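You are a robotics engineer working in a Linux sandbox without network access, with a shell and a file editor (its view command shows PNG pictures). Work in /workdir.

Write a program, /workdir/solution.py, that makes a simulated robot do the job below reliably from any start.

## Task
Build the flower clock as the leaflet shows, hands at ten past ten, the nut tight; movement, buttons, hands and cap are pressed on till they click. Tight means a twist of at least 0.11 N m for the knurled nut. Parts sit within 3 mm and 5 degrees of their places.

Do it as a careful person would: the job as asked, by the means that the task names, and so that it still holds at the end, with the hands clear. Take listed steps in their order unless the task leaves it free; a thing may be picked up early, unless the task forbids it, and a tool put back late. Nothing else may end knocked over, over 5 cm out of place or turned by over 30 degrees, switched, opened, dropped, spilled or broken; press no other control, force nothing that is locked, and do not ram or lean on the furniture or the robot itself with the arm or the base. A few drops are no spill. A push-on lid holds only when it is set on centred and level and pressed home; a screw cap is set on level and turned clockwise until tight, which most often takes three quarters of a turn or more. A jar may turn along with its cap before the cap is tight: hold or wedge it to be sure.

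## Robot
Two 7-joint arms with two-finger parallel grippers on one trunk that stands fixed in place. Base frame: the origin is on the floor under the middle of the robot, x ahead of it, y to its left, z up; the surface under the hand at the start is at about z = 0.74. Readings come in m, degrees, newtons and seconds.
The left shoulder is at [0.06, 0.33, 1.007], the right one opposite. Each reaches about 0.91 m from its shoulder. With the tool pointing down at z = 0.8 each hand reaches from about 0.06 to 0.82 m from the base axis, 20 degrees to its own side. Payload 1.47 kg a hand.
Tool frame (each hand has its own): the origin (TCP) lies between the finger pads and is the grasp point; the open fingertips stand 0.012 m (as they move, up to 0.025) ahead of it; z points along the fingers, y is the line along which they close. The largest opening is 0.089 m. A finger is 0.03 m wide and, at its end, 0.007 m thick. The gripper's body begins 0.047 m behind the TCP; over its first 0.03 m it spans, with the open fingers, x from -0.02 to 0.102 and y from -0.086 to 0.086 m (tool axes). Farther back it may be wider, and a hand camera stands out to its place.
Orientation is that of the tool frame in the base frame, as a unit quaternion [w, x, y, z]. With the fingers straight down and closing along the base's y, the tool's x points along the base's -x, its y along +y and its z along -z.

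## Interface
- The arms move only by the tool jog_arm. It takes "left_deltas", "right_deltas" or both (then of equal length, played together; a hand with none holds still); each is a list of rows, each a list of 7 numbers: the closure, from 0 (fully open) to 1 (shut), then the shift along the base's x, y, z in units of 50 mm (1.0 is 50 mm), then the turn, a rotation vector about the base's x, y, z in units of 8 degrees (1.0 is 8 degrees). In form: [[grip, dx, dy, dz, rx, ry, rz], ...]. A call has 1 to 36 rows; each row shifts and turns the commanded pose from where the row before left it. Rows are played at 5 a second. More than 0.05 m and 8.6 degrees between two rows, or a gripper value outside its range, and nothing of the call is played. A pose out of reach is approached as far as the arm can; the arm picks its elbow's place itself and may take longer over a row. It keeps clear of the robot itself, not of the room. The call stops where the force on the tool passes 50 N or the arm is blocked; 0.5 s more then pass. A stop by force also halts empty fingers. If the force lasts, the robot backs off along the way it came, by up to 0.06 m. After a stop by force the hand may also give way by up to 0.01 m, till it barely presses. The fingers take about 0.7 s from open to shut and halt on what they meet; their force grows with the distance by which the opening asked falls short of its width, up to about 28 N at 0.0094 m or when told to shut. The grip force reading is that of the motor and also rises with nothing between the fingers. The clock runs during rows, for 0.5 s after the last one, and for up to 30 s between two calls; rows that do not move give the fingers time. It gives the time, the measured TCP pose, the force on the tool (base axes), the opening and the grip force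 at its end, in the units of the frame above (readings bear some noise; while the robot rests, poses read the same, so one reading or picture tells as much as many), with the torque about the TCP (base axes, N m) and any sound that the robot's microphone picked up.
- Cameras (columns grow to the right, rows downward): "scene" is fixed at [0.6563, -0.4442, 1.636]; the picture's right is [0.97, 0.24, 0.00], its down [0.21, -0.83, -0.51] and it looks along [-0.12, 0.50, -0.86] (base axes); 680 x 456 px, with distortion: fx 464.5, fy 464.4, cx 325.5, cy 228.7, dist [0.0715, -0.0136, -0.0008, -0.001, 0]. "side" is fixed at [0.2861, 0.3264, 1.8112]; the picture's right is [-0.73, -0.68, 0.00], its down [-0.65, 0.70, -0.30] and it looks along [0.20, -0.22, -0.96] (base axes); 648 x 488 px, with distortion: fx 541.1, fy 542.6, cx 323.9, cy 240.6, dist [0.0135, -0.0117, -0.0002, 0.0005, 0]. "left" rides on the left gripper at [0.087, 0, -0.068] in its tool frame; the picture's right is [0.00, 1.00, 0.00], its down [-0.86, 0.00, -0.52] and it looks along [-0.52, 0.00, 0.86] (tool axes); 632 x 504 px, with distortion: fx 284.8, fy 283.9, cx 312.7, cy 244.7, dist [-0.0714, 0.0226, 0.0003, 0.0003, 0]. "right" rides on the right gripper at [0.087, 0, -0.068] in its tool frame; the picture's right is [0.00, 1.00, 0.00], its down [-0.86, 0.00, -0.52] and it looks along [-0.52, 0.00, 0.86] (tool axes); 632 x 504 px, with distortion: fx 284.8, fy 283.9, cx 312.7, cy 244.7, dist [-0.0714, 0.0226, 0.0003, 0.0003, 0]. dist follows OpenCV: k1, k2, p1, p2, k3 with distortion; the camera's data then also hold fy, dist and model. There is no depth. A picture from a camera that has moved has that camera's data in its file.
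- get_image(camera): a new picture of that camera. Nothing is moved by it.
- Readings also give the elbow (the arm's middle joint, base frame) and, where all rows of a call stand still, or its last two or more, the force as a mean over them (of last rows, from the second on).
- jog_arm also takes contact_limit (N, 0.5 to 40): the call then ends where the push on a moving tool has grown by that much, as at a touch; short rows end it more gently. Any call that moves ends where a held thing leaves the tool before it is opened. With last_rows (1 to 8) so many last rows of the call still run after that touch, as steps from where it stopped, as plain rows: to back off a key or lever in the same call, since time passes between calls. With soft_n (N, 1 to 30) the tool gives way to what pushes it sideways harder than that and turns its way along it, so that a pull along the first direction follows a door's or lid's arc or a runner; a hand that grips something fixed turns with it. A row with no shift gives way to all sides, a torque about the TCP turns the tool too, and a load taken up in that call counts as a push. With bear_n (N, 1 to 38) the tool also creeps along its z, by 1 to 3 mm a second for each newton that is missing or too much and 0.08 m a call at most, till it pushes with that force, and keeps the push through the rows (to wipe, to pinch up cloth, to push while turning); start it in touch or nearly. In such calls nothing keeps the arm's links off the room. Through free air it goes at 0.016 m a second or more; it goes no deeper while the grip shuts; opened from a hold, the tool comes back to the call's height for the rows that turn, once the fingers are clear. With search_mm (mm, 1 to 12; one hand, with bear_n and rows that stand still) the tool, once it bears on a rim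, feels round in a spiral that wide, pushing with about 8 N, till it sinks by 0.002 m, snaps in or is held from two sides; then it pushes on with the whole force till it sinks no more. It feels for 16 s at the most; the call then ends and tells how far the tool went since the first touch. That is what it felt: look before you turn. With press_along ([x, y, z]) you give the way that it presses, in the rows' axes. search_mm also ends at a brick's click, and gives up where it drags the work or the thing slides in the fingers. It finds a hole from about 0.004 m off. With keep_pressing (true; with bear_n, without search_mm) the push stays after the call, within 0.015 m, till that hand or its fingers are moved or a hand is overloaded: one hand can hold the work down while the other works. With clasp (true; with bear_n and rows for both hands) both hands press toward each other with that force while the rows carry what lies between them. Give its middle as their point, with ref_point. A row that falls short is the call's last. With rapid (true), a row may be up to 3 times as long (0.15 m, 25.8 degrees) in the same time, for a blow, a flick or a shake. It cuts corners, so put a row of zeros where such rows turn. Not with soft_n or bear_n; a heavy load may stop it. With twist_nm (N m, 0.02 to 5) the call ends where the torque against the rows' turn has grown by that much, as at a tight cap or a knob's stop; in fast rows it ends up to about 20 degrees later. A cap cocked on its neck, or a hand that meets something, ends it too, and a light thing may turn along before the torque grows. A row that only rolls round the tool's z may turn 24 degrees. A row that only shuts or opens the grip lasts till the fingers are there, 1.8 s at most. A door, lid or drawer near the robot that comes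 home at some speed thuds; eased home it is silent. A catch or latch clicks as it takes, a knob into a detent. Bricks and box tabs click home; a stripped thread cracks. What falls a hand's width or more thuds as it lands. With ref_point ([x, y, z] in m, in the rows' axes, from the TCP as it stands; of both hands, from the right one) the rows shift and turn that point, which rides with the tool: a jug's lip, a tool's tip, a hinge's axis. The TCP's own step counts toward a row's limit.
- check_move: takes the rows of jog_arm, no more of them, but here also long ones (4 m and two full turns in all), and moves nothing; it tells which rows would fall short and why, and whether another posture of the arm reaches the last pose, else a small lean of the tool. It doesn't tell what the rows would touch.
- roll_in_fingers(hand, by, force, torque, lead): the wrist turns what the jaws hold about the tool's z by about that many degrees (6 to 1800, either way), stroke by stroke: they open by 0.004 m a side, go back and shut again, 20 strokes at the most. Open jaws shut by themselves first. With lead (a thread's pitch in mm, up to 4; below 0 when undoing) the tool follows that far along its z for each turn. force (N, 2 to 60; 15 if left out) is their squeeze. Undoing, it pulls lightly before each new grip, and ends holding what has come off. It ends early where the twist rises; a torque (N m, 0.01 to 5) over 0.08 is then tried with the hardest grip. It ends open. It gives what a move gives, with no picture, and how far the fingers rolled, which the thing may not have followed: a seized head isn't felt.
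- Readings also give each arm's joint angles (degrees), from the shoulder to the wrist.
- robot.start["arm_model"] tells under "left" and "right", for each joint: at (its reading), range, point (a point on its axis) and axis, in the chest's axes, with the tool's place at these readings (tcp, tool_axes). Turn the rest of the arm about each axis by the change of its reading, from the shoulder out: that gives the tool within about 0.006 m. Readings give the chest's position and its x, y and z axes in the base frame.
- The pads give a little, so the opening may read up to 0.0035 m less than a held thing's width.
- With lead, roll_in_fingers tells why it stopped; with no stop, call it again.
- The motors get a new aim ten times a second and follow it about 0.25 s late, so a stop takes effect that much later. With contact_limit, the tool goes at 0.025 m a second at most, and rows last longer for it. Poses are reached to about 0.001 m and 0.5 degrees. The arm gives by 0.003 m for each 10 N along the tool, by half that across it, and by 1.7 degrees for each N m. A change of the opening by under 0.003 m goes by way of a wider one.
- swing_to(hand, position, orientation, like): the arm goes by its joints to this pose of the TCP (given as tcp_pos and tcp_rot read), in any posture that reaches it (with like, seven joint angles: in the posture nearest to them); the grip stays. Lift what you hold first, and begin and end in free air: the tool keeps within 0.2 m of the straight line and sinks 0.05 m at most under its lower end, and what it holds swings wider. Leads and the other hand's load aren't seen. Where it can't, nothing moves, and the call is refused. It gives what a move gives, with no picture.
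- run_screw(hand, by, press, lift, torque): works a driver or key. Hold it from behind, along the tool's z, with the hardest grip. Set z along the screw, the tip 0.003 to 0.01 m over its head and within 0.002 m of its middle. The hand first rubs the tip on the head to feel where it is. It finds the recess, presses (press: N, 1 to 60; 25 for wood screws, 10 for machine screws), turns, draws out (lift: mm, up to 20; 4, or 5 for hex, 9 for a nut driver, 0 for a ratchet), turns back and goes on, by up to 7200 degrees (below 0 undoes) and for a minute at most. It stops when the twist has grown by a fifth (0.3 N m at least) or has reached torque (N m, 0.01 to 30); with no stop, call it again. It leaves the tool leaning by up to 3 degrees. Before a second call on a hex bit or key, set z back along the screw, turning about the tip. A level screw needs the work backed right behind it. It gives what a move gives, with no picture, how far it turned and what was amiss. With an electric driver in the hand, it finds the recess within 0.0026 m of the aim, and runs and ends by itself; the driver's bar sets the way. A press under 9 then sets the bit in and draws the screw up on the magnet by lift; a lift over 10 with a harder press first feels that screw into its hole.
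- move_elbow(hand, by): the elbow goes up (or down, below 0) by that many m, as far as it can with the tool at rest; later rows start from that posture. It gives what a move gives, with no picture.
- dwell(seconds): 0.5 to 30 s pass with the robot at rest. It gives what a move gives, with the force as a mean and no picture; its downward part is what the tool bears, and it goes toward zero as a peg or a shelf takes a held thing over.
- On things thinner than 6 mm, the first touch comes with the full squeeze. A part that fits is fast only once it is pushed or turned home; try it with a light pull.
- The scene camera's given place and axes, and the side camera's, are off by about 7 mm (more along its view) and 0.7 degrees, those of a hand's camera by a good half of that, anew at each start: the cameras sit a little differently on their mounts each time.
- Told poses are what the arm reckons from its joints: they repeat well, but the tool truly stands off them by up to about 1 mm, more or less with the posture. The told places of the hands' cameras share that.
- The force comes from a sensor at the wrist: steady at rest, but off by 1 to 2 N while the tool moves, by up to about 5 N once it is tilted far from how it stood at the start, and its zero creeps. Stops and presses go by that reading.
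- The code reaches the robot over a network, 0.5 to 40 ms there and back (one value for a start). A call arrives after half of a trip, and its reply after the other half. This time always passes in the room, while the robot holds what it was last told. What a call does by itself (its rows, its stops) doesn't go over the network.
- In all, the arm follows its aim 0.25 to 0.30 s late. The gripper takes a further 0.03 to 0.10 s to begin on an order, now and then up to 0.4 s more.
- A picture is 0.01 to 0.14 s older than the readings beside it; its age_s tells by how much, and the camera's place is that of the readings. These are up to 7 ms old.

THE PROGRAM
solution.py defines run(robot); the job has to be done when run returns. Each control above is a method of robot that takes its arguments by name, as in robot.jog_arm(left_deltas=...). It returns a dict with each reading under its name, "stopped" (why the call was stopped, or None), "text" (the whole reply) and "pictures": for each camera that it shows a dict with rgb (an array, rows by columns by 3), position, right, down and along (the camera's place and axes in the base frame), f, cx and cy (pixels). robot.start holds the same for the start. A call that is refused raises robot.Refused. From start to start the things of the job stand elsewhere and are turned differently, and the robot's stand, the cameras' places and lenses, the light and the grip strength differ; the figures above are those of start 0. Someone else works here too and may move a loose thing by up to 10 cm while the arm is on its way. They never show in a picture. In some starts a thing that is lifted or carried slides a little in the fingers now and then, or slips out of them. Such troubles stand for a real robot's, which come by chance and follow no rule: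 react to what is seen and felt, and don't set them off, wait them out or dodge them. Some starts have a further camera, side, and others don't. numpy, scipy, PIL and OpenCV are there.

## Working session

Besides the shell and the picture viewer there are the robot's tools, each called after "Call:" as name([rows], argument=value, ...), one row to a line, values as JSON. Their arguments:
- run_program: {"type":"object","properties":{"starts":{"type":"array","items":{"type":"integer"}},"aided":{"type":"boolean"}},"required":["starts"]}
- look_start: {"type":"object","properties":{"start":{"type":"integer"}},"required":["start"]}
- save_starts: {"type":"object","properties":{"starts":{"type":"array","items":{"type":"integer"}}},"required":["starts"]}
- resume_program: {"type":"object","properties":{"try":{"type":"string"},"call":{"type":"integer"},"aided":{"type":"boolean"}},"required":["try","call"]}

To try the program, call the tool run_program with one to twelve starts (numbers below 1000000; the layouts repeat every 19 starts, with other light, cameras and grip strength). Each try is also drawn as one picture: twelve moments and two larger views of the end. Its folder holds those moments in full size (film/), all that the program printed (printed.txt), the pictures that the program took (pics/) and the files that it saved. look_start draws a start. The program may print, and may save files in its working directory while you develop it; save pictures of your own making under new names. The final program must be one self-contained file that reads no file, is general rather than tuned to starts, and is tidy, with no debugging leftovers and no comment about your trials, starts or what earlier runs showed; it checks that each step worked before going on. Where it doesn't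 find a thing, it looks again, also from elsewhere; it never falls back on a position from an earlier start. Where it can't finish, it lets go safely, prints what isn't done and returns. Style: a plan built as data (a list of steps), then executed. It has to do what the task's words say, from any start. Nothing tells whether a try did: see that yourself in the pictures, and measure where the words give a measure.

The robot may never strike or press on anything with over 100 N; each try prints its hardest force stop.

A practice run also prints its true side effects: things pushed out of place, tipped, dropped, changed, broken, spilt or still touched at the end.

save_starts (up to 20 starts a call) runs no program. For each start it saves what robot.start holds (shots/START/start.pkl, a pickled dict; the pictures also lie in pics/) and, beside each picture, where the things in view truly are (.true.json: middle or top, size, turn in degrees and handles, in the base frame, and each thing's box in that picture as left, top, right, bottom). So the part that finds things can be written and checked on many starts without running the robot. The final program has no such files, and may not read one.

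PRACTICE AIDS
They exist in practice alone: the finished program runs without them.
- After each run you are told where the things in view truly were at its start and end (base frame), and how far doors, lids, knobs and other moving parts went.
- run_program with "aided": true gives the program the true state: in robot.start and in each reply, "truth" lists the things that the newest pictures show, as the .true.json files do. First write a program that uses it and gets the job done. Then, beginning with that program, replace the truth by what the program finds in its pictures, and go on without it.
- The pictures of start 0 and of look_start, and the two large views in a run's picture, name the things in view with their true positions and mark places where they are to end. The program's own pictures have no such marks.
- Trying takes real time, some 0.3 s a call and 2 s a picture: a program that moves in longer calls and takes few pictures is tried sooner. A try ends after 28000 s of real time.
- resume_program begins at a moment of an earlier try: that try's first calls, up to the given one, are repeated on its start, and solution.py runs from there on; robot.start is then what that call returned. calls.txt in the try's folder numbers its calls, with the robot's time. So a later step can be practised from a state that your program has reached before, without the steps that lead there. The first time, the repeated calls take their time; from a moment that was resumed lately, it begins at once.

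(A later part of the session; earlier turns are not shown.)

```bash
cd /workdir && cat src/c_parts.py src/d_gripper.py src/e_scene.py
```

```text
# ---------------------------------------------------------------- the board and the parts

# The work board; its origin is the middle of the mat, x points to the rail.
BOARD_THICKNESS = 9 * MM
MAT = box((-160, 160), (-420, 420), (0,))
RAIL = box((151, 159), (-420, 420), (0, 22))
DIAL_STAND = Pose((0, 0.3, 30.5 * MM))
WASHER_STANDS = (Pose((-0.12, 0.145, 8 * MM)), Pose((-0.06, 0.145, 8 * MM)))
FIXTURES = [RAIL, lathe([(52, 0), (52, 17)], DIAL_STAND.p),
            *(stand(box((-16, 16), (-5, 5), (-8, 0))) for stand in WASHER_STANDS),
            *(box((40, 135), (y - 4, y + 4), (0, 8)) for y in (-275, -310))]
WORK_AREA = np.array([(-0.29, -0.58), (0.40, 0.50)])
# The leaflet is a tent card; its origin is the middle of its front edge.
LEAFLET = np.array([(x, y, z) for x, z in [(0, 0), (165, 270), (330, 0)] for y in (-215, 215)]) * MM


@dataclass(eq=False)
class Grip:
    """A way to hold a part."""
    width: float
    sites: list                 # (point between the pads, the tool's yaw), in the part's frame
    bite: float                 # how far the fingertips should reach past that point ...
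    least_bite: float           # ... and how far they must
    clearance: float            # between the fingertips and what lies under them
    floor: float = None         # a height on the part that they must also clear
    leans: tuple = (0,)
    offsets: tuple = (0,)       # of that point along the tool's x, in mm
    gentle: bool = False
    play: float = 6 * MM        # between each open finger and the part


@dataclass(eq=False)
class Kind:
    """What a part looks like and how it is held. Its origin is the middle of its underside;
    the dial's lies in its face."""
    name: str
    shape: list                 # convex solids and printed patches whose outlines show, from front to back
    body: list                  # convex solids that fill it
    paint: list                 # (points on its top, the colours they have)
    mark: str                   # the colour by which it is first spotted ...
    mark_size: float            # ... the length of that spot ...
    mark_at: tuple              # ... and its place on the part
    radius: float
    height: float
    grip: Grip = None           # for fitting it
    carry: Grip = None          # for bringing it to a better place
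    round: bool = False
    tumbles: bool = False       # it may lie on its side or its back
    swivel: int = 0             # how far it may turn unawares, when it is held by a round hub
    stands: tuple = ()          # the places on the board where alone it may be put down

    def swivelled(self, pose):
        return [pose * Pose.level((0, 0, 0), yaw) for yaw in range(-self.swivel, self.swivel + 1, 3)]


def on_dial(hour, radius, z=0.0):
    """A point at an hour mark, in the dial's frame (x toward twelve, z up from the face)."""
    return heading(-30.0 * hour) * radius + UP * z


def ring(radius, z, x=0.0):
    return circle(radius * MM, z * MM, (x * MM, 0), 16)


def all_round(z):
    return [(UP * z, yaw) for yaw in range(0, 360, 15)]


def lengthwise(z):
    return [(UP * z, 180), (UP * z, 0)]


LEANS, OFFSETS = (0, 12, 24, 36, 48, -12, -22), (0, 5, -5, 9, -9)
BRASSY = "brass yellow glare"


def round_part(name, profile, hole, paint, mark, tips):
    """A turned part, gripped with the fingertips tips mm above its underside."""
    radius, height = max(r for r, _ in profile) * MM, profile[-1][1] * MM
    body, thick = [lathe(profile, count=36)], height > 5 * MM
    grip = Grip(2 * radius, all_round(height / 2), height / 2 - tips * MM, -1 * MM, 2.5 * MM, 0.0, LEANS[:3], OFFSETS)
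    if not thick:
        grip = replace(grip, least_bite=2.2 * MM, clearance=1.5 * MM, floor=None, leans=(0,), gentle=True)
    carry = replace(grip, clearance=0.8 * MM, floor=None, leans=LEANS)
    return Kind(name, ([lathe([(hole, height / MM)], count=24)] if hole else []) + body, body,
                [(ring(r, height / MM), colours) for r, colours in paint], mark, 2 * radius, (0, 0, 0.8 * height),
                radius, height, grip, carry, round=True, tumbles=thick, stands=() if thick else WASHER_STANDS)


def button(colour, flower_radius, flower):
    kind = round_part(colour + " button", [(11.9, 0), (11.9, 9.2), (11.6, 9.9), (10.9, 10.2)], 0,
                      [(10.4, colour + " glare"), (flower_radius, flower)], colour, 3)
    kind.shape.insert(0, lathe([(11.6, 9.9)], count=36))
    return kind


def clock_hand(name, colour, hole, blade):
    length, hub = blade[-1][0], lathe([(7.05, 0), (7.05, 4.8)], count=32)
    outline = np.array([(x, side * y, 2.5) for x, y in blade for side in (1, -1)]) * MM
    paint = [(box(np.linspace(0.3, 0.7, 6) * length, (-2, 2), (2.5,)), colour), (ring(4.8, 4.8), colour + " dark")]
    grip = Grip(14.1 * MM, lengthwise(2.4 * MM), 4 * MM, 0.0, 0.8 * MM, 0.0, offsets=OFFSETS[:3])
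    return Kind(name, [lathe([(hole, 4.8)], count=16), hub[32:], outline, hub], [hub, outline], paint, colour,
                length * MM, (0.38 * length * MM, 0, 3 * MM), 7.05 * MM, 4.8 * MM, grip, replace(grip, leans=LEANS),
                swivel=15)


PEG_CIRCLE = 72 * MM
PEGS = [lathe([(3, 0), (3, 2.8), (2.1, 3.7)], on_dial(hour, PEG_CIRCLE), 16) for hour in range(12)]
DIAL_PRINT = [np.array([(56, 0, 0), (38, 8, 0), (38, -8, 0)]) * MM] + [
    Pose.level((0, 0, 0), 30 * hour)(box((47, 55), (-0.8, 0.8), (0,))) for hour in range(1, 12)]
DIAL_DISC = lathe([(95, 0), (95, -6.6)], count=144)
BY_TWO_PEGS = Grip(78 * MM, [(on_dial(hour, 62.35 * MM, 2 * MM), -30 * hour) for hour in range(12)],
                   4 * MM, 0.0, 0.0, 0.0, offsets=(8,), play=3.5 * MM)
DIAL = Kind("dial", PEGS + DIAL_PRINT + [lathe([(4.15, 0)], count=24), DIAL_DISC],
            PEGS + [DIAL_DISC, lathe([(10, -13.5), (10, -6.6)], count=12)],
            [(ring(89, 0), "cream white glare"), (ring(2.5, 0, 44), "red")], "red", 18 * MM, (44 * MM, 0, 0),
            95 * MM, 0.0, BY_TWO_PEGS, replace(BY_TWO_PEGS), stands=(DIAL_STAND,))

FRAME = box((-33.85, 33.85), (-33.85, 33.85), (13.4,))
CASE_RIM = [lathe([(70.1, 25)], count=16), lathe([(78, 0), (78, 25)], count=144)]
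HANGER = [lathe([(6, 1.8)], (0.1102, 0), 24), lathe([(10.95, 1.8)], (0.1102, 0), 36), box((78, 99), (-6.7, 6.7), (1.8,))]
CASE = Kind("case", [box((28.65, 33.85), (-9, 9), (13.4,)), box((-28.65, 28.65), (-28.65, 28.65), (13.4,)), FRAME,
                     box((66, 76.5), (-12.9, 12.9), (25,))] + CASE_RIM + HANGER,
            [lathe([(78, 8)], count=24), FRAME] + HANGER + [
                Pose.level((0, 0, 0), yaw)(box((69, 78), (-15, 15), (0, 25))) for yaw in np.arange(0, 360, 22.5)],
            [(ring(74, 25), "wood"), (ring(8.5, 1.8, 110.2), BRASSY)], "wood", 156 * MM, (0, 0, 15 * MM), 78 * MM, 25 * MM)

SHAFT = [lathe([(r, low), (r, high)], count=16)
         for r, low, high in [(1, 44.5, 49.3), (1.6, 39, 44.5), (2.3, 30, 39), (4, 14.1, 29.3)]]
HOUSING = [box((28, 40), (-8, 8), (0, 11.5)), box((-28, 28), (-28, 28), (0, 14.1))]
MOVEMENT = Kind("movement", SHAFT + [HOUSING[1][1::2]] + HOUSING, SHAFT + HOUSING,
                [(ring(21, 14.1), "dark umber slate white"), (ring(3, 11.5, 35), "red")], "red", 18 * MM, (34 * MM, 0, 9 * MM),
                28 * MM, 14.1 * MM, Grip(56 * MM, lengthwise(10.5 * MM), 3.5 * MM, 2 * MM, 2 * MM, offsets=OFFSETS[:3]),
                Grip(8 * MM, all_round(23 * MM), 5 * MM, 0.0, 2 * MM, 14.1 * MM, LEANS, OFFSETS))

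RUBBER_WASHER = round_part("rubber washer", [(13, 0), (13, 1.8)], 4.33, [(8, "dark umber")], "dark umber", -5)
BRASS_WASHER = round_part("brass washer", [(11, 0), (11, 1.6)], 4.33, [(7.5, BRASSY)], "brass yellow", -3)
NUT = round_part("nut", [(12.37, 0), (12.37, 8)], 4.05, [(6.5, BRASSY)], "brass yellow", 2.5)
NUT.grip = replace(NUT.grip, leans=(0,), offsets=(0,))
CAP = round_part("cap", [(6.3, 0), (6.3, 8), (5.85, 9.15), (4.8, 9.6)], 0, [(3, BRASSY)], "brass yellow", 3)
BUTTONS = [button("purple", 1.6, "cream yellow brass wood"), button("yellow", 5, "pansy"),
           button("pink", 2.5, "slate"), button("blue", 4.5, "rose")]
HOUR_HAND = clock_hand("hour hand", "brown chestnut", 2.49, [(7, 2.95), (16, 6.95), (25.9, 5.6), (40.1, 0)])
MINUTE_HAND = clock_hand("minute hand", "green", 1.86, [(7, 2.6), (22.9, 5.46), (36.7, 4.36), (56.2, 0)])


# ---------------------------------------------------------------- the gripper

OPEN = 88.8 * MM
CAMERA_MOUNT = Pose((0.0864, 0, -0.068), turn((0, -31.12, 0)) @ turn((0, 0, 90)))


def tip_reach(width):
    """How far the fingertips stand ahead of the TCP; they swing forward as they close."""
    return 55 * MM * np.cos(np.arcsin((35.465 * MM - (OPEN - width) / 2) / (55 * MM))) - 30.04 * MM


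def pointing_down(yaw, lean=0.0):
    """Tool axes with the camera looking toward yaw; a positive lean raises the camera's side."""
    return turn(UP * yaw) @ turn((0, 180 + lean, 0))


def slab(half_width, ys, zs, corner):
    """A plate across y with rounded corners; sizes in mm."""
    arc = [(corner * (np.cos(a) - 1), corner * (np.sin(a) - 1)) for a in np.radians([0, 22.5, 45, 67.5, 90])]
    return np.array([(side * (half_width + x), y, end) for side in (1, -1) for y in ys
                     for x, z in arc for end in (zs[0] - z, zs[1] + z)]) * MM


FINGER = [slab(14.85, (0.05, 1.7), (-40.7, -1.35), 3.5), slab(16.87, (1.7, 6.07), (-41.7, -1.67), 3.7),
          box((-9.1, 9.1), (6.07, 12.8), (-46, -13.4))]


def both_sides(solids, width):
    return [(solid + (0.3 * MM, width / 2, tip_reach(width))) * (1, side, 1) for side in (1, -1) for solid in solids]


def linkage(width):
    """Solids, in the tool's frame, that enclose what the hand's camera sees behind the fingers."""
    knuckle = box((-16, 17), (4, 19), (-41, -52)) + (0, width / 2, tip_reach(width))
    link = np.vstack([knuckle, box((-16, 17), (9, 66), (-58, -62))])
    return [link, link * (1, -1, 1), box((-20, 20), (-70, 70), (-45, -60))]


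class HandView(View):
    """A picture from a hand's camera, with the tool's pose and with the fingers masked."""

    def __init__(self, picture, width, correction=None):
        super().__init__(picture, correction or Pose())
        self.picture, self.width = picture, width
        self.tool = self.told * CAMERA_MOUNT.inverse()
        gripper = both_sides(FINGER, width) + linkage(width)
        self.hidden = self.mask([self.tool(solid) for solid in gripper], 2 if correction else 16)

    def unmasked(self):
        """For a held part, which lies in front of the fingers."""
        view = copy.copy(self)
        view.hidden = np.zeros_like(self.hidden)
        return view


def camera_correction(view, level):
    """Where a hand's camera truly sits, relative to its told place, or None if the fingers are unclear.

    The seen pose of a level thing gives the camera's tilt; the open fingers give the rest.
    """
    view.camera = Pose(view.camera.p, turn(np.degrees(np.cross(level.R[:, 2], UP))) @ view.camera.R)
    fingers, along = both_sides(FINGER, view.width), view.camera.R[:, 2]
    view.hidden = view.mask([view.tool(solid) for solid in linkage(view.width)], 12)
    guesses = [view.tool.shifted(along * depth * MM) for depth in range(-14, 15, 2)]
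    seen = roughly(view, fingers, guesses, 24, normal=along)[0]
    for rim in (9, 5, 5):
        inside = cv2.erode(view.mask([seen(solid) for solid in fingers]), np.ones((rim, rim), np.uint8))
        view.hidden = inside | view.mask([seen(solid) for solid in linkage(view.width)], 2)
        fit = Fit([view], fingers, Pose(seen.p, view.tool.R), [3 * MM] * 3 + [0.01, 0.01, 0.5])
        seen = fit.pose
    return view.told.inverse() * view.tool * seen.inverse() * view.camera if fit.support > 0.7 else None


# ---------------------------------------------------------------- the table and what lies on it

CELL = 2 * MM
MAP_X, MAP_Y = np.arange(0.15, 1.2, CELL), np.arange(-0.75, 0.85, CELL)
GRID = np.dstack([*np.meshgrid(MAP_X, MAP_Y, indexing="ij"), np.zeros((len(MAP_X), len(MAP_Y)))])
NOMINAL_MAT_HEIGHT = 0.749
RESTING_LEVELS = np.array([-9, 0, 8, 17, 23.3, 31.3]) * MM  # table, mat, blocks, stand, movement, dial
FOUND = 0.45
TURNED_OVER = turn((180, 0, 0))


def cells(points):
    """Rows and columns of the map's cells under points."""
    index = np.round((np.asarray(points)[..., :2] - (MAP_X[0], MAP_Y[0])) / CELL).astype(int)
    return np.clip(index[..., 0], 0, len(MAP_X) - 1), np.clip(index[..., 1], 0, len(MAP_Y) - 1)


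def stamp(heights, solids):
    """The height map raised to the tops of the solids."""
    heights = heights.copy()
    for solid in solids:
        row, column = cells(solid)
        patch = heights[row.min():row.max() + 1, column.min():column.max() + 1]
        corners = np.c_[column - column.min(), row - row.min()].astype(np.int32)
        np.maximum(patch, cv2.fillConvexPoly(np.zeros_like(patch), cv2.convexHull(corners), solid[:, 2].max()), patch)
    return heights


def from_above(view, image, z, hidden=None):
    """An image of the view laid onto the map at height z; NaN where the view shows nothing."""
    pixels = view.project(GRID + UP * z)
    return np.where(view.shows(pixels, hidden), sample(image.astype(np.float32), pixels), np.nan)


def disc(size):
    return cv2.getStructuringElement(cv2.MORPH_ELLIPSE, (size, size))


@dataclass(eq=False)
class Thing:
    """A part as it was last seen. score tells how well it matched, scale from how near it was seen."""
    kind: Kind
    pose: Pose
    score: float = 1.0
    scale: float = 0.0

    @property
    def middle(self):
        return self.pose(UP * self.kind.height / 2)

    @property
    def mark(self):
        return self.pose(self.kind.mark_at)

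    @property
    def body(self):
        return [self.pose(solid) for solid in self.kind.body]

    @property
    def upright(self):
        return self.pose.tilt < 15

    def turned_over(self):
        return replace(self, pose=self.pose * Pose(UP * self.kind.height, TURNED_OVER))

    def overlaps(self, other):
        reach = 0.8 * min(self.kind.radius + other.kind.radius, 25 * MM)
        same_mark = self.kind is other.kind and flat(self.mark - other.mark) < 15 * MM
        return same_mark or np.linalg.norm(self.middle - other.middle) < reach


def paint_share(view, paint, pose, hidden=None):
    """How much of its paint a part shows at a pose: the least share among its patches."""
    shares = []
    for points, colours in paint:
        pixels = view.project(pose(points))
        column, row = np.round(pixels[view.shows(pixels, hidden)]).astype(int).T
        shares.append(view.coloured(colours)[row, column].mean() if len(row) > 2 else 0.2)
    return min(shares)


def judge(view, kind, fit, behind=()):
    """The thing that a fit stands for, scored by its edges and its colours."""
    thing = Thing(kind, fit.pose, scale=view.scale(fit.pose.p))
    hidden = view.hidden | view.mask(behind)
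    share = paint_share(view, kind.paint, thing.pose, hidden)
    if kind in BUTTONS and share < 0.35:
        inside = (view.mask(thing.body) & ~hidden) > 0
        share = max(share, min(0.45, view.coloured(kind.mark)[inside].sum() / (inside.sum() + 1)))
        plain = paint_share(view, [(ring(r, kind.height / MM), kind.mark + " glare") for r in (5.5, 10)], fit.pose, hidden)
        facing = fit.pose.R[:, 2] @ unit(view.camera.p - thing.middle) > 0.4
        if facing and plain > 0.8 and paint_share(view, kind.paint[1:], fit.pose, hidden) < 0.1:
            thing, share = thing.turned_over(), 0.55
        elif thing.pose.tilt > 90:
            thing = thing.turned_over()
    if kind is NUT and thing.pose.tilt > 90:
        thing = thing.turned_over()
    in_view = min(1.0, fit.count / (0.45 * np.pi * kind.radius * thing.scale))
    thing.score = fit.support * min(1.0, 0.25 + share) * np.sqrt(in_view) / (1 + max(abs(fit.bloom) - 0.4, 0))
    thing.dbg=(round(fit.support,2),round(share,2),round(in_view,2),round(fit.bloom,2))
    return thing


def match_level(view, kind, pixel, level, behind):
    """The best match for a level part whose mark shows at a pixel."""
    mark = view.on_plane(pixel, UP * (level + kind.mark_at[2]))
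    if kind is CASE:
        mark = roughly(view, CASE_RIM, [Pose(mark - kind.mark_at)], 24)[0](kind.mark_at)
    yaws = [0] if kind.round else range(0, 360, 4 if kind is CASE else 8)
    guesses = [Pose.level(mark, yaw) * Pose(-np.array(kind.mark_at)) for yaw in yaws]
    if not kind.round:
        shares = [paint_share(view, kind.paint, guess) + 0.2 * paint_share(view, kind.paint[:1], guess)
                  for guess in guesses]
        if max(shares) < 0.3:
            return Thing(kind, guesses[0], 0.0)
        guesses = [guesses[i] for i in np.argsort(shares)[::-1][:5]]
    guess = roughly(view, kind.shape, guesses, int(min(7 * MM * view.scale(mark), 24)) + 1, behind)[0]
    spread = [3 * MM, 3 * MM, 1 * MM if kind in (DIAL, CASE) else 0.2 * MM, 0.01, 0.01, 0.01 if kind.round else 5]
    reaches = (8, 6, 4, 3, 2, 1.5) if kind.radius > 20 * MM else (3, 2, 1.5)
    return judge(view, kind, Fit([view], kind.shape, guess, spread, behind=behind, reaches=reaches), behind)


def fit_freely(views, kind, pose, behind, reaches=(3, 2, 1.5)):
    """A round part fitted in all its freedoms."""
    fit = Fit(views, kind.shape, pose, [3 * MM, 3 * MM, 3 * MM, 12, 12, 0.01], pose.R, behind, reaches)
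    return judge(views[-1], kind, fit, behind)


def match_tumbled(view, kind, pixel, level, behind):
    """The best match, around a pixel, for a round part that leans, or lies on its side, at a level."""
    guesses = []
    for tilt, yaw in [(0, 0)] + [(tilt, yaw) for tilt in (25, 47, 69, 90, 115) for yaw in range(0, 360, 24)]:
        R = turn(UP * yaw) @ turn((0, tilt, 0))
        height = kind.radius * np.sin(np.radians(tilt)) + kind.height / 2 * abs(R[2, 2])
        middle = view.on_plane(pixel, UP * (level + height))
        if R[:, 2] @ (view.camera.p - middle) > 0:
            guesses.append(Pose(middle - R[:, 2] * kind.height / 2, R))
    radius = int(4 * MM * view.scale(guesses[0].p)) + 1
    shifted = sorted((roughly(view, kind.shape, [guess], radius, behind) for guess in guesses), key=lambda s: -s[1])
    return max((fit_freely([view], kind, pose, behind) for pose, _ in shifted[:6]), key=lambda thing: thing.score)


class Scene:
    """The board, the leaflet, the clock as far as it is built, and the loose parts as they were last seen."""

    def __init__(self):
        self.things = []
        self.board = self.leaflet = self.fixed = self.clock = None

    @property
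    def mat_height(self):
        return self.board.p[2]

    def locate_board(self, views, height=NOMINAL_MAT_HEIGHT, height_doubt=5 * MM):
        """Finds the board by its green mat, and the leaflet behind it; tells whether the whole mat was seen."""
        green = np.any([from_above(view, view.coloured("mat"), height) > 0.5 for view in views], 0).astype(np.uint8)
        _, labels, stats, _ = cv2.connectedComponentsWithStats(cv2.morphologyEx(green, cv2.MORPH_OPEN, disc(5)))
        if len(stats) < 2:
            return False
        mat = np.argwhere(labels == 1 + stats[1:, cv2.CC_STAT_AREA].argmax()).astype(np.float32)
        middle, size, angle = cv2.minAreaRect(mat)
        if not np.allclose(sorted(size), np.ptp(MAT, axis=0)[:2] / CELL, rtol=0.15):
            return False
        guess = Pose.level((*(np.array(middle) * CELL + (MAP_X[0], MAP_Y[0])), height),
                           (angle + (90 if size[0] > size[1] else 0) + 90) % 180 - 90)
        self.board = Fit(views, [RAIL[1::2], MAT], guess, [10 * MM, 10 * MM, height_doubt, 0.01, 0.01, 2],
                         reaches=(12, 8, 6, 4, 3, 2)).pose
        self.leaflet = self.locate_leaflet(views)
        x, y, _ = np.moveaxis(self.leaflet.inverse()(GRID), -1, 0)
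        depth, half_width, top = LEAFLET[3]
        tent = np.maximum(1 - abs(x / depth - 1), 0) * top * (abs(y) < half_width)
        self.fixed = stamp((self.leaflet.p[2] + tent).astype(np.float32), map(self.board, [MAT] + FIXTURES))
        return True

    def locate_leaflet(self, views):
        """Its front edge is the line behind the rail where the table gives way to something paler."""
        evidence = []
        for view in views:
            hidden = view.hidden | view.mask([self.board(RAIL), self.board(MAT)], 2)
            shade = from_above(view, np.log(view.smooth.mean(2) + 25), self.mat_height - BOARD_THICKNESS, hidden)
            rise = np.roll(shade, -2, 0) + np.roll(shade, -3, 0) - 2 * np.roll(shade, 2, 0)
            evidence.append(np.clip([rise, 2 * (np.roll(shade, -4, 0) - np.nanmedian(shade))], -0.5, 0.5))
        merit = (np.nansum(evidence, 0) / (np.isfinite(evidence).sum(0) + 0.5)).sum(0)
        middles = self.board(box(np.arange(165, 300, 2), np.arange(-260, 260, 4), (-BOARD_THICKNESS / MM,)))
        poses = [Pose.level((0, 0, 0), self.board.yaw + yaw) for yaw in range(-15, 16)]
        scores = np.array([merit[cells(middles[:, None] + np.linspace(*pose(LEAFLET[:2]), 108))].sum(1) for pose in poses])
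        best_pose, best_middle = np.unravel_index(scores.argmax(), scores.shape)
        return poses[best_pose].shifted(middles[best_middle])

    def solids(self, without=None, least_radius=0.0):
        things = self.things + [self.clock] * (self.clock is not None)
        return [solid for thing in things if thing is not without and thing.kind.radius > least_radius
                for solid in thing.body]

    def heights(self, without=None):
        return stamp(self.fixed, self.solids(without))

    def forget(self, thing):
        self.things = [other for other in self.things if other is not thing]

    def known(self, kind):
        return sorted((thing for thing in self.things if thing.kind is kind), key=lambda thing: -thing.score)

    def in_the_way(self, point, level):
        """The solids near a point that stand higher than a level and may hide what lies there."""
        return [solid for solid in self.solids(least_radius=20 * MM) + [self.board(RAIL)]
                if solid[:, 2].max() > level + 3 * MM
                and np.all(abs(point - solid.mean(0))[:2] < np.ptp(solid, axis=0)[:2] / 2 + 50 * MM)]

    def spots(self, view, kind, hidden):
        """Of the patches of a part's mark colour that have about the right size: the middle and how full they are."""
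        mask = cv2.morphologyEx(view.coloured(kind.mark) & ~hidden, cv2.MORPH_CLOSE, disc(3))
        if kind in (RUBBER_WASHER, HOUR_HAND, MINUTE_HAND, CASE):
            mask = cv2.morphologyEx(mask, cv2.MORPH_OPEN, disc(3))
        for x, y, w, h, area in cv2.connectedComponentsWithStats(mask)[2][1:]:
            if area < 14:
                continue
            pixel = (x + (w - 1) / 2, y + (h - 1) / 2)
            point = view.on_plane(pixel, self.board.p + UP * kind.mark_at[2])
            size, on_board = kind.mark_size * view.scale(point), self.board.inverse()(point)[:2]
            if 0.45 < max(w, h) / size < 2.2 and np.all((on_board > WORK_AREA[0]) & (on_board < WORK_AREA[1])):
                yield pixel, point, area / size ** 2

    def levels(self, view, kind, pixel, ground):
        """The heights at which a part whose mark shows at a pixel could rest."""
        if kind in (DIAL, CASE):
            return [self.mat_height + (DIAL_STAND.p[2] if kind is DIAL else 0)]
        reach = max(kind.mark_size / 2, kind.radius) / MM
        footprint = np.vstack([ring(share * reach, 0) for share in (0, 0.5, 1)])

        levels = []
        for level in self.mat_height + RESTING_LEVELS:
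            under = ground[cells(view.on_plane(pixel, UP * (level + kind.mark_at[2])) + footprint)]
            under = under[abs(under - level) < 1.1 * MM]
            if len(under) > 0.1 * len(footprint):
                levels.append(float(under.max()))
        return levels

    def detect(self, view, kinds, near=None, radius=0.0, tumbled=BUTTONS):
        """The parts of these kinds that a picture shows, near a point or anywhere."""
        large = self.solids(least_radius=20 * MM) if max(kind.radius for kind in kinds) < 20 * MM else []
        ground = stamp(self.fixed, large)
        small = [solid for solid in large if np.ptp(solid, axis=0)[:2].max() < 60 * MM]
        hidden = view.hidden | view.mask(small + [self.leaflet(LEAFLET)], 2)
        found, unclear = [], []
        for kind in kinds:
            marks = [thing.mark for thing in self.known(kind) if near is not None and thing.upright]
            expected = [(view.project(mark), mark, 0.0) for mark in marks if view.shows(view.project(mark[None]))[0]]
            for pixel, point, fill in [*self.spots(view, kind, hidden), *expected]:
                if near is not None and flat(point - near) > radius + kind.radius:
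                    continue
                levels = self.levels(view, kind, pixel, ground)
                matches = [match_level(view, kind, pixel, level, self.in_the_way(point, level) if large else [])
                           for level in levels]
                for thing, level in zip(matches, levels):
                    bearing = ground[cells(thing.pose(ring(0.4 * kind.radius / MM, 0)))].max()
                    thing.score *= 1.0 if kind is DIAL or abs(bearing - level) < 0.2 * MM else 0.8
                found += sorted(matches, key=lambda thing: thing.score)[-1:]
                if kind.tumbles and kind in tumbled and levels and fill > 0.2:
                    unclear.append((kind, pixel, point, levels[0]))
        for kind, pixel, point, level in unclear:
            spot = view.on_plane(pixel, UP * (level + kind.height))
            if not any(flat(thing.middle - spot) < 12 * MM and thing.score > 0.75 for thing in found):
                thing = match_tumbled(view, kind, pixel, level, self.in_the_way(point, level + 10 * MM))
                thing.score *= 0.9
                found.append(thing)
        best = []
        for thing in sorted(found, key=lambda thing: -thing.score):
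            if thing.score > FOUND and not any(thing.overlaps(other) for other in best):
                best.append(thing)
        return best

    def review(self, view, kinds, thing):
        """Renews, from a close picture, what lies around a thing; returns it as it lies now, if it is still there."""
        large = [thing.kind] if thing.kind.radius > 20 * MM else []
        self.things = [other for other in self.things if other is not thing or not large]
        self.note(self.detect(view, large, thing.pose.p, 0.14) if large else [])
        small = [kind for kind in kinds if kind.radius < 20 * MM]
        seen = self.detect(view, small, thing.pose.p, 0.14, BUTTONS + [thing.kind])
        self.things = [other for other in self.things if other is not thing and (
            other.kind not in small or flat(other.middle - thing.middle) > 50 * MM
            or not view.shows(view.project(other.middle[None]))[0])]
        self.note(seen)
        here = [other for other in self.known(thing.kind) if flat(other.middle - thing.middle) < 25 * MM]
        return here[0] if here else None

    def note(self, things):
        """Enters what was seen; of two things in one place, the one that was seen better stays."""
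        for thing in things:
            rivals = [other for other in self.things if thing.overlaps(other)]
            if all(thing.score ** 3 * thing.scale > other.score ** 3 * other.scale for other in rivals):
                self.things = [other for other in self.things if other not in rivals] + [thing]


def assembly(base, parts):
    """The clock as one kind of thing: its base with the parts, given as (kind, pose on the base), fitted to it."""
    shape = [pose(solid) for kind, pose in parts for solid in kind.shape]
    shape = sorted((solid for solid in shape if solid[:, 2].max() > 0), key=lambda solid: -solid[:, 2].max())
    return replace(base, shape=shape + base.shape,
                   body=base.body + [pose(solid) for kind, pose in parts for solid in kind.body])
```

```bash
cd /workdir && cat src/f_arm.py src/g_planner.py src/i_plan.py
```

```text
# ---------------------------------------------------------------- the arms

ROW_SHIFT, ROW_TURN = 50 * MM, 8.0
WRIST_BEHIND_TCP = 0.247
GIVE = 0.55 * MM            # how far the tool yields upward for each newton
OUTWARD_DRIFT = 0.22        # pressed down, it would slide away from the shoulder by this share of the way
LONGEST_REACH = 0.718       # from the shoulder to the wrist
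SWINGING_HEIGHT = 0.91      # of the TCP


class Trouble(Exception):
    """Something went wrong that another attempt may mend."""


@dataclass
class Load:
    """A part in the fingers; its pose is in the tool's frame."""
    kind: Kind
    grip: Grip
    pose: Pose

    def __post_init__(self):
        self.as_taken = self.pose


def tool_yaw(tool):
    return azimuth(tool.R[:, 1]) - 90


class Arm:
    """One arm with its gripper and camera. Its pose is kept in the frame in which its camera is told."""

    def __init__(self, robot, hand):
        self.robot, self.hand = robot, hand
        self.side = 1 if hand == "left" else -1
        self.shoulder = np.array([0.06, 0.33 * self.side, 1.007])
        self.home = np.array([0.34, 0.47 * self.side, 1.0])
        self.bias, self.correction = np.zeros(3), None
        self.opening, self.load, self.sounds = OPEN, None, []
        self.free_push = self.free_twist = 0.0
        self.read(robot.start)

    def read(self, reply):
        w, x, y, z = reply[self.hand + "_tcp_rot"]
        self.pose = Pose(self.bias + reply[self.hand + "_tcp_pos"], Rotation.from_quat([x, y, z, w]).as_matrix())
        self.width = max(reply[self.hand + "_gripper_width"], 0.0)
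        self.squeeze = reply[self.hand + "_grasp_force"]
        self.push = reply[self.hand + "_wrist_force"][2]
        self.twist = reply[self.hand + "_ft_torque"][2]
        self.roll = reply[self.hand + "_joint angles"][6]
        self.elbow = reply[self.hand + "_elbow"] - self.shoulder
        self.stopped = reply.get("stopped")
        self.sounds += re.findall("snap|pop", str(reply.get("heard")))

    def look(self):
        view = HandView(self.robot.get_image(camera=self.hand)["pictures"][self.hand], self.width, self.correction)
        self.bias += 0.4 * (view.tool.p - self.pose.p)
        self.pose = view.tool
        return view

    def holds(self):
        return abs(self.width - self.load.grip.width) < 3 * MM and self.squeeze > 0.8

    @property
    def clicked(self):
        return self.sounds[-1:] == ["snap"]

    def rows(self, shift=(0, 0, 0), rotation=(0, 0, 0), step=40 * MM, turn_step=8.4):
        count = int(np.ceil(max(np.linalg.norm(shift) / step, np.linalg.norm(rotation) / turn_step, 1)))
        row = np.r_[1 - self.opening / OPEN, np.array(shift) / ROW_SHIFT / count, np.array(rotation) / ROW_TURN / count]
        return [row.tolist()] * count

    def rows_between(self, start, goal, step=40 * MM):
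        return self.rows(goal.p - start.p, turn_of(goal.R @ start.R.T), step)

    def play(self, rows, **limits):
        """Plays rows; tells whether one of the limits ended them."""
        for first in range(0, len(rows), 36):
            self.read(self.robot.jog_arm(**{self.hand + "_deltas": rows[first:first + 36]}, **limits))
            if self.load and not self.holds():
                self.load = None
                raise Trouble("the part slipped out of the fingers")
            if self.stopped and not limits:
                raise Trouble(self.stopped)
            if self.stopped:
                return True
        return False

    def rest(self, count=3):
        self.play(self.rows() * count)

    def move(self, goal, step=20 * MM):
        self.play(self.rows_between(self.pose, goal, step) + self.rows())

    def shift(self, by, step=20 * MM):
        self.play(self.rows(by, step=step) + self.rows())

    def feel(self, by, limit=2.0, step=2 * MM, aside=None):
        """Moves, after a small step aside, till the tool meets something; tells whether it did."""
        rows = [] if aside is None else self.rows(aside, step=step)
        return self.play(rows + self.rows(by, step=step) + self.rows(), contact_limit=limit)

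    def wiggle(self, radius, force):
        """Rubs to and fro across what is below, so that the load finds its hole; ends where it is held sideways."""
        self.shift(self.downward * GIVE * force)
        rosette = [heading(angle) * radius * np.sin(np.radians(2 * angle)) for angle in np.linspace(0, 360, 33)]
        self.play([self.rows(step)[0] for step in np.diff(rosette, axis=0)], contact_limit=force + 2)

    def caught(self):
        """Tells by a light pull whether the load is fast to something; if so, the pull is undone."""
        self.ease()
        self.play(self.rows(UP * 3 * MM) + self.rows() * 3)
        caught = self.push < self.free_push - 1.3
        if caught:
            self.shift(-UP * 3 * MM)
        return caught

    def open_to(self, opening):
        self.opening, self.load = min(opening, OPEN), None
        self.play(self.rows())

    def close_on(self, load):
        self.opening = load.grip.width - 2.5 * MM if load.grip.gentle else 0.0
        self.free_twist = self.twist
        self.play(self.rows())
        self.load = load
        if not self.holds():
            self.load = None
            raise Trouble("the fingers did not close on the part")

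    @property
    def downward(self):
        """The way to move for a push straight down."""
        return -UP - OUTWARD_DRIFT * heading(azimuth(self.pose.p - self.shoulder))

    def ease(self):
        """Backs off till the tool hardly presses."""
        for _ in range(3):
            if self.push - self.free_push < 1.2:
                break
            self.shift(-self.downward * 0.9 * GIVE * (self.push - self.free_push))

    def wrist(self, tool):
        return tool.p - WRIST_BEHIND_TCP * tool.R[:, 2] - self.shoulder

    def roll_at(self, tool):
        """The last joint's angle at a pose, with the elbow straight up."""
        return wrap(180 + self.side * (tool_yaw(tool) - azimuth(self.wrist(tool))))

    def upright_at(self, point, roll):
        """The tool pointing straight down at a point, with the last joint at roll."""
        return Pose(point, pointing_down(azimuth(point - self.shoulder) + self.side * (roll - 180)))

    def spin_to(self, goal):
        """The turn about the vertical that leads to a goal within the last joint's range."""
        roll = self.roll + wrap(self.roll_at(self.pose) - self.roll)
        return self.side * (self.roll_at(goal) - roll) + wrap(azimuth(self.wrist(goal)) - azimuth(self.wrist(self.pose)))

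    def strain(self, tool):
        """A cost for being near the end of the arm's reach or of the last joint's range, or across the body."""
        lifted = tool.shifted(UP * max(NOMINAL_MAT_HEIGHT + 94 * MM - tool.p[2], 0))
        reach, roll, across = np.linalg.norm(self.wrist(lifted)), abs(self.roll_at(tool)), -self.side * tool.p[1]
        if reach > LONGEST_REACH or roll > 152 or across > 0.27:
            return np.inf
        return max(reach - 0.68, 0) / 0.008 + max(roll - 115, 0) / 5 + max(across - 0.12, 0) / 0.02

    @property
    def askew(self):
        """Whether the elbow has drifted far to one side."""
        return abs(self.elbow @ heading(azimuth(self.wrist(self.pose)) + 90)) > 0.06

    def within_reach(self, tool):
        """A pose, drawn toward the shoulder if it is too far from it."""
        wrist = self.wrist(tool)
        excess = flat(wrist) - np.sqrt((LONGEST_REACH + 3 * MM) ** 2 - wrist[2] ** 2)
        return tool.shifted(-heading(azimuth(wrist)) * max(excess, 0))

    def travel(self, way_out, way_in):
        """Goes through two lists of poses, between which the tool turns; tells whether it arrived."""
        spin = self.spin_to(way_in[-1])
        start, end = way_out[-1], way_in[0]
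        rest = turn_of(turn(-UP * spin) @ end.R @ start.R.T)
        between = [Pose(start.p + share * (end.p - start.p), turn(UP * spin * share) @ turn(rest * share) @ start.R)
                   for share in np.linspace(0, 1, int(abs(spin) / 100) + 2)[1:-1]]
        path, rows = [self.pose, *way_out, *between, *way_in], []
        for a, b in zip(path, path[1:]):
            if np.linalg.norm(b.p - a.p) > 0.1 * MM or not np.allclose(a.R, b.R):
                lifting = b is way_out[0]
                rows += self.rows_between(a, b, 20 * MM if lifting else 40 * MM) + self.rows() * lifting
        self.play(rows + self.rows())
        self.free_push, miss = self.push, way_in[-1].inverse() * self.pose
        return np.linalg.norm(miss.p) < 6 * MM and np.linalg.norm(turn_of(miss.R)) < 4

    def swing(self, goal):
        """Goes by its joints to a pose, arriving with the elbow straight up; tells whether there was a way."""
        x, y, z, w = Rotation.from_matrix(goal.R).as_quat().tolist()
        like = [-self.side * azimuth(self.wrist(goal)), 10, 0, 100, 0, 70, float(self.roll_at(goal))]
        try:
            self.read(self.robot.swing_to(hand=self.hand, position=goal.p.tolist(), orientation=[w, x, y, z], like=like))
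        except self.robot.Refused:
            return False
        return True


# ---------------------------------------------------------------- choosing grasps and placings

TRAVEL_HEIGHT = 68 * MM     # of the fingertips and their load over the mat
GRIPPER_BODY = np.vstack([box((-22, 22), (-86, -60, -30, 0, 30, 60, 86), (-47,)), box((60, 102), (-24, 0, 24), (-47,)),
                          box((-38, 38, 80, 117), (-40, 0, 40), (-77,))]
                         + [circle(55 * MM, -z * MM, count=12) for z in (110, 170, 250)])


def finger_points(width, play):
    """Points on the fingers while they open and close on a width: first the tips, then higher up."""
    inner, outer = width / 2 / MM, (width / 2 + play) / MM
    spans = (inner + 1, inner + 6, outer + 6)
    points = np.vstack([box((-12, -6, 0, 6, 12), spans, (0,)), box((-17, 17), spans, (-4, -22)),
                        box((-9, 0, 9), (outer + 12.8,), (-13,)), box((-17, 0, 17), (outer + 19,), (-38,))])
    return np.vstack([points, points * (1, -1, 1)]) + (0, 0, tip_reach(width))


@dataclass
class Grasp:
    arm: Arm
    load: Load
    tool: Pose
    play: float
    on_ground: bool             # its height is set by what lies under the fingertips


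class Planner:
    """Weighs poses of the tool against the scene, in which one thing may be left out."""

    def __init__(self, scene, without=None, tight=False):
        self.scene, self.tight = scene, tight
        self.heights = scene.heights(without)
        self.near, self.wide, self.far = (cv2.dilate(self.heights, disc(size)) for size in (1 if tight else 3, 7, 9))

    def sinking(self, tool, fingers, clearance=0.0):
        """How far the tool must rise to be clear, and a cost for how narrowly it is clear then."""
        fingers, body = tool(fingers), tool(GRIPPER_BODY)
        under = cells(fingers)
        rise = max((self.near[under] - fingers[:, 2]).max() + clearance, (self.far[cells(body)] - body[:, 2]).max() + 3 * MM, 0)
        return rise, np.clip((self.wide[under] - fingers[:, 2] - rise) / MM, 0, 6).max()

    def grasps(self, arm, thing, grip):
        """The ways in which an arm can take a grip on a thing, with their costs."""
        play = min(grip.play, 3 * MM) if self.tight else grip.play
        fingers, pose, sites = finger_points(grip.width, play), thing.pose, grip.sites
        axes, floor = pose.R, grip.floor
        if thing.kind.round and not thing.upright:
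            axes, floor = np.eye(3), None
            if pose.tilt < 165:
                sites = [(sites[0][0], azimuth(pose.R[:, 2]) + flip) for flip in (0, 180)]
        for (site, yaw), lean, offset in itertools.product(sites, grip.leans, grip.offsets):
            R = axes @ pointing_down(yaw, lean)
            tool = Pose(pose(site) - R @ (offset * MM, 0, tip_reach(grip.width) - grip.bite), R)
            strain = arm.strain(tool)
            if strain == np.inf:
                continue
            rise, narrow = self.sinking(tool, fingers, grip.clearance)
            if floor is not None:
                rise = max(rise, floor + grip.clearance - (pose.inverse() * tool)(fingers)[:, 2].min())
            bite = grip.bite - rise * np.cos(np.radians(lean))
            along = offset * MM - rise * np.sin(np.radians(lean))
            if bite >= grip.least_bite and abs(along) < 11 * MM:
                tool = tool.shifted(UP * rise)
                cost = (strain + narrow + 6 * (grip.bite - bite) / (grip.bite - grip.least_bite) + abs(along) / (3 * MM)
                        + max(lean / 6, -lean / 4) + abs(arm.spin_to(tool)) / 50)
                yield cost, Grasp(arm, Load(thing.kind, grip, tool.inverse() * pose), tool, play, rise > 0)

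    def fittings(self, arm, load, seat):
        """The poses on the clock that the arm can give its load at a seat, with their costs."""
        fingers = finger_points(load.grip.width, 3.5 * MM)
        short_of_seat = 3 * MM if load.kind.tumbles else 1 * MM + max(-load.pose.inverse()(fingers)[:, 2].min(), 2 * MM)
        for yaw in range(0, 360 if load.kind.round else 1, 15):
            target = seat * Pose.level((0, 0, 0), yaw)
            tool = self.scene.clock.pose * target * load.pose.inverse()
            rise, narrow = self.sinking(tool.shifted(UP * short_of_seat), fingers)
            if rise < 0.5 * MM:
                yield arm.strain(tool) + narrow, tool, target

    @cached_property
    def free_spot(self):
        """A bare place on the mat that both arms reach."""
        bare = (abs(self.heights - self.scene.mat_height) < 0.5 * MM).astype(np.uint8)
        room = cv2.distanceTransform(bare, cv2.DIST_L2, 5) * CELL
        reach = np.hypot(GRID[..., 0] - 0.06, abs(GRID[..., 1]) + 0.33)
        merit = np.minimum(room, 65 * MM) - 0.3 * np.maximum(reach - 0.65, 0) - 0.01 * reach
        return GRID[np.unravel_index(merit.argmax(), merit.shape)] + UP * self.scene.mat_height

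    def set_downs(self, arm, load):
        """Poses of the tool that leave its load on a stand of its own or else at the free spot, upright
        or on its side, with their costs."""
        kind, fingers = load.kind, finger_points(load.grip.width, 4 * MM)
        for stand, yaw in itertools.product(kind.stands, range(0, 360, 15)):
            place = self.scene.board * stand * Pose.level((0, 0, 0), yaw)
            tool = place * load.pose.inverse()
            drop, narrow = self.sinking(tool, fingers)
            if self.heights[cells(place.p)] < place.p[2] + 0.5 * MM:
                yield arm.strain(tool) + 3 * drop / MM + narrow, tool.shifted(UP * drop)
        for lean, yaw in itertools.product(() if kind.stands else LEANS + (60,), range(0, 360, 20)):
            R = pointing_down(yaw, lean)
            part = Thing(kind, Pose((0, 0, 0), R) * load.pose)
            if part.pose.tilt > (108 if kind.tumbles else 20):
                continue
            tipping = part.pose.tilt / 5 if part.pose.tilt < 42 else 20 + abs(part.pose.tilt - 85) / 3
            lowest = min(solid[:, 2].min() for solid in part.body)
            tool = Pose(self.free_spot - (*part.middle[:2], lowest), R)
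            drop, narrow = self.sinking(tool, fingers)
            if drop < 8 * MM:
                yield arm.strain(tool) + tipping + drop / MM + narrow + abs(lean) / 15, tool.shifted(UP * drop)

    def best_grasp(self, arms, thing, seat, surcharge):
        """The cheapest grasp that lets an arm fit the thing at a seat or, failing that, bring it to the free spot."""
        kind = thing.kind
        options = [(cost + surcharge(grasp) + 18 * (grip is kind.carry), grasp)
                   for grip in [kind.grip] * thing.upright + [kind.carry]
                   for arm in arms for cost, grasp in self.grasps(arm, thing, grip)]
        best, best_cost, endings = None, np.inf, {}
        for cost, grasp in sorted(options, key=lambda option: option[0]):
            if cost >= best_cost:
                break
            arm, load = grasp.arm, grasp.load
            key = (arm, load.grip, *np.round(load.pose.p / MM), *np.round(load.pose.R[:, 2 if kind.round else 0], 1))
            if key not in endings:
                ways = self.fittings(arm, load, seat) if load.grip is kind.grip else self.set_downs(arm, load)
                endings[key] = min((way[0] for way in ways), default=np.inf)
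            if cost + endings[key] < best_cost:
                best, best_cost = grasp, cost + endings[key]
        return best

    def viewpoints(self, arm, thing, grasp):
        """Poses of the tool from which the camera has a clear sight of a thing, with their costs."""
        fingers, top = finger_points(grasp.load.grip.width, grasp.play), thing.middle + UP * thing.kind.height / 2
        others = [Pose(grasp.tool.p, pointing_down(yaw, lean)) for yaw in range(0, 360, 30) for lean in (0, 24, 48)]
        for option, extra in itertools.product([grasp.tool] + others, (0, 50 * MM, 110 * MM)):
            tool = Pose((*option.p[:2], self.scene.mat_height + TRAVEL_HEIGHT + 26 * MM + extra), option.R)
            sight = top + np.linspace(0, 0.5, 40)[:, None] * (tool(CAMERA_MOUNT.p) - top)
            blocked = np.clip((self.near[cells(sight)] - sight[:, 2]).max() / MM, 0, 10)
            if self.sinking(tool, fingers)[0] == 0:
                turned = np.linalg.norm(turn_of(option.R @ grasp.tool.R.T))
                yield 0.3 * arm.strain(tool) + 2 * blocked + turned / 25 + extra / (25 * MM), tool


# ---------------------------------------------------------------- the plan

@dataclass
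class Step:
    """One part to be fitted. Seats are given on the case until the dial is on, and on the dial after that."""
    name: str
    kind: Kind
    seat: Pose
    entry: float                # the height over the seat at which the part starts onto its close fit
    fasten: object              # the builder's method that makes it fast
    force: float = 0.0
    touch: float = 2.0          # the force at which lowering it ends
    rest: float = 0.0           # the height over the seat at which it then stands


def make_plan():
    """The steps of the leaflet, in its order."""
    def on_shaft(height, hour=0.0):
        return Pose.level(UP * height * MM, -30 * hour)

    buttons = [Step(f"{BUTTONS[hour % 4].name} at {hour or 12}", BUTTONS[hour % 4], Pose(on_dial(hour, PEG_CIRCLE)),
                    3.7 * MM, Builder.press, force=10, touch=4) for hour in range(12)]
    return [
        Step("movement", MOVEMENT, on_shaft(9), 4.4 * MM, Builder.press, force=20, touch=3),
        Step("rubber washer", RUBBER_WASHER, on_shaft(23.1), 15.2 * MM, Builder.lay),
        Step("dial", DIAL, on_shaft(32), 19.8 * MM, Builder.lay, touch=2.5),
        Step("brass washer", BRASS_WASHER, on_shaft(0), 6.3 * MM, Builder.lay),
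        Step("nut", NUT, on_shaft(1.8), 4.5 * MM, Builder.screw, force=8, rest=4.5 * MM),
        *buttons,
        Step("hour hand", HOUR_HAND, on_shaft(11, 10 + 10 / 60), 5 * MM, Builder.press, force=10, touch=3),
        Step("minute hand", MINUTE_HAND, on_shaft(16, 10 / 5), 5.5 * MM, Builder.press, force=10, touch=3),
        Step("cap", CAP, on_shaft(22), 5 * MM, Builder.press, force=10, touch=7),
    ]


def run(robot):
    plan = make_plan()
    builder = Builder(robot, plan)
    try:
        builder.survey()
        while plan and builder.carry_out(plan[0]):
            plan.pop(0)
    except (Trouble, robot.Refused) as trouble:
        print(trouble)
    builder.withdraw()
    print("Not done: " + ", ".join(step.name for step in plan) if plan else "The clock is built.")
```

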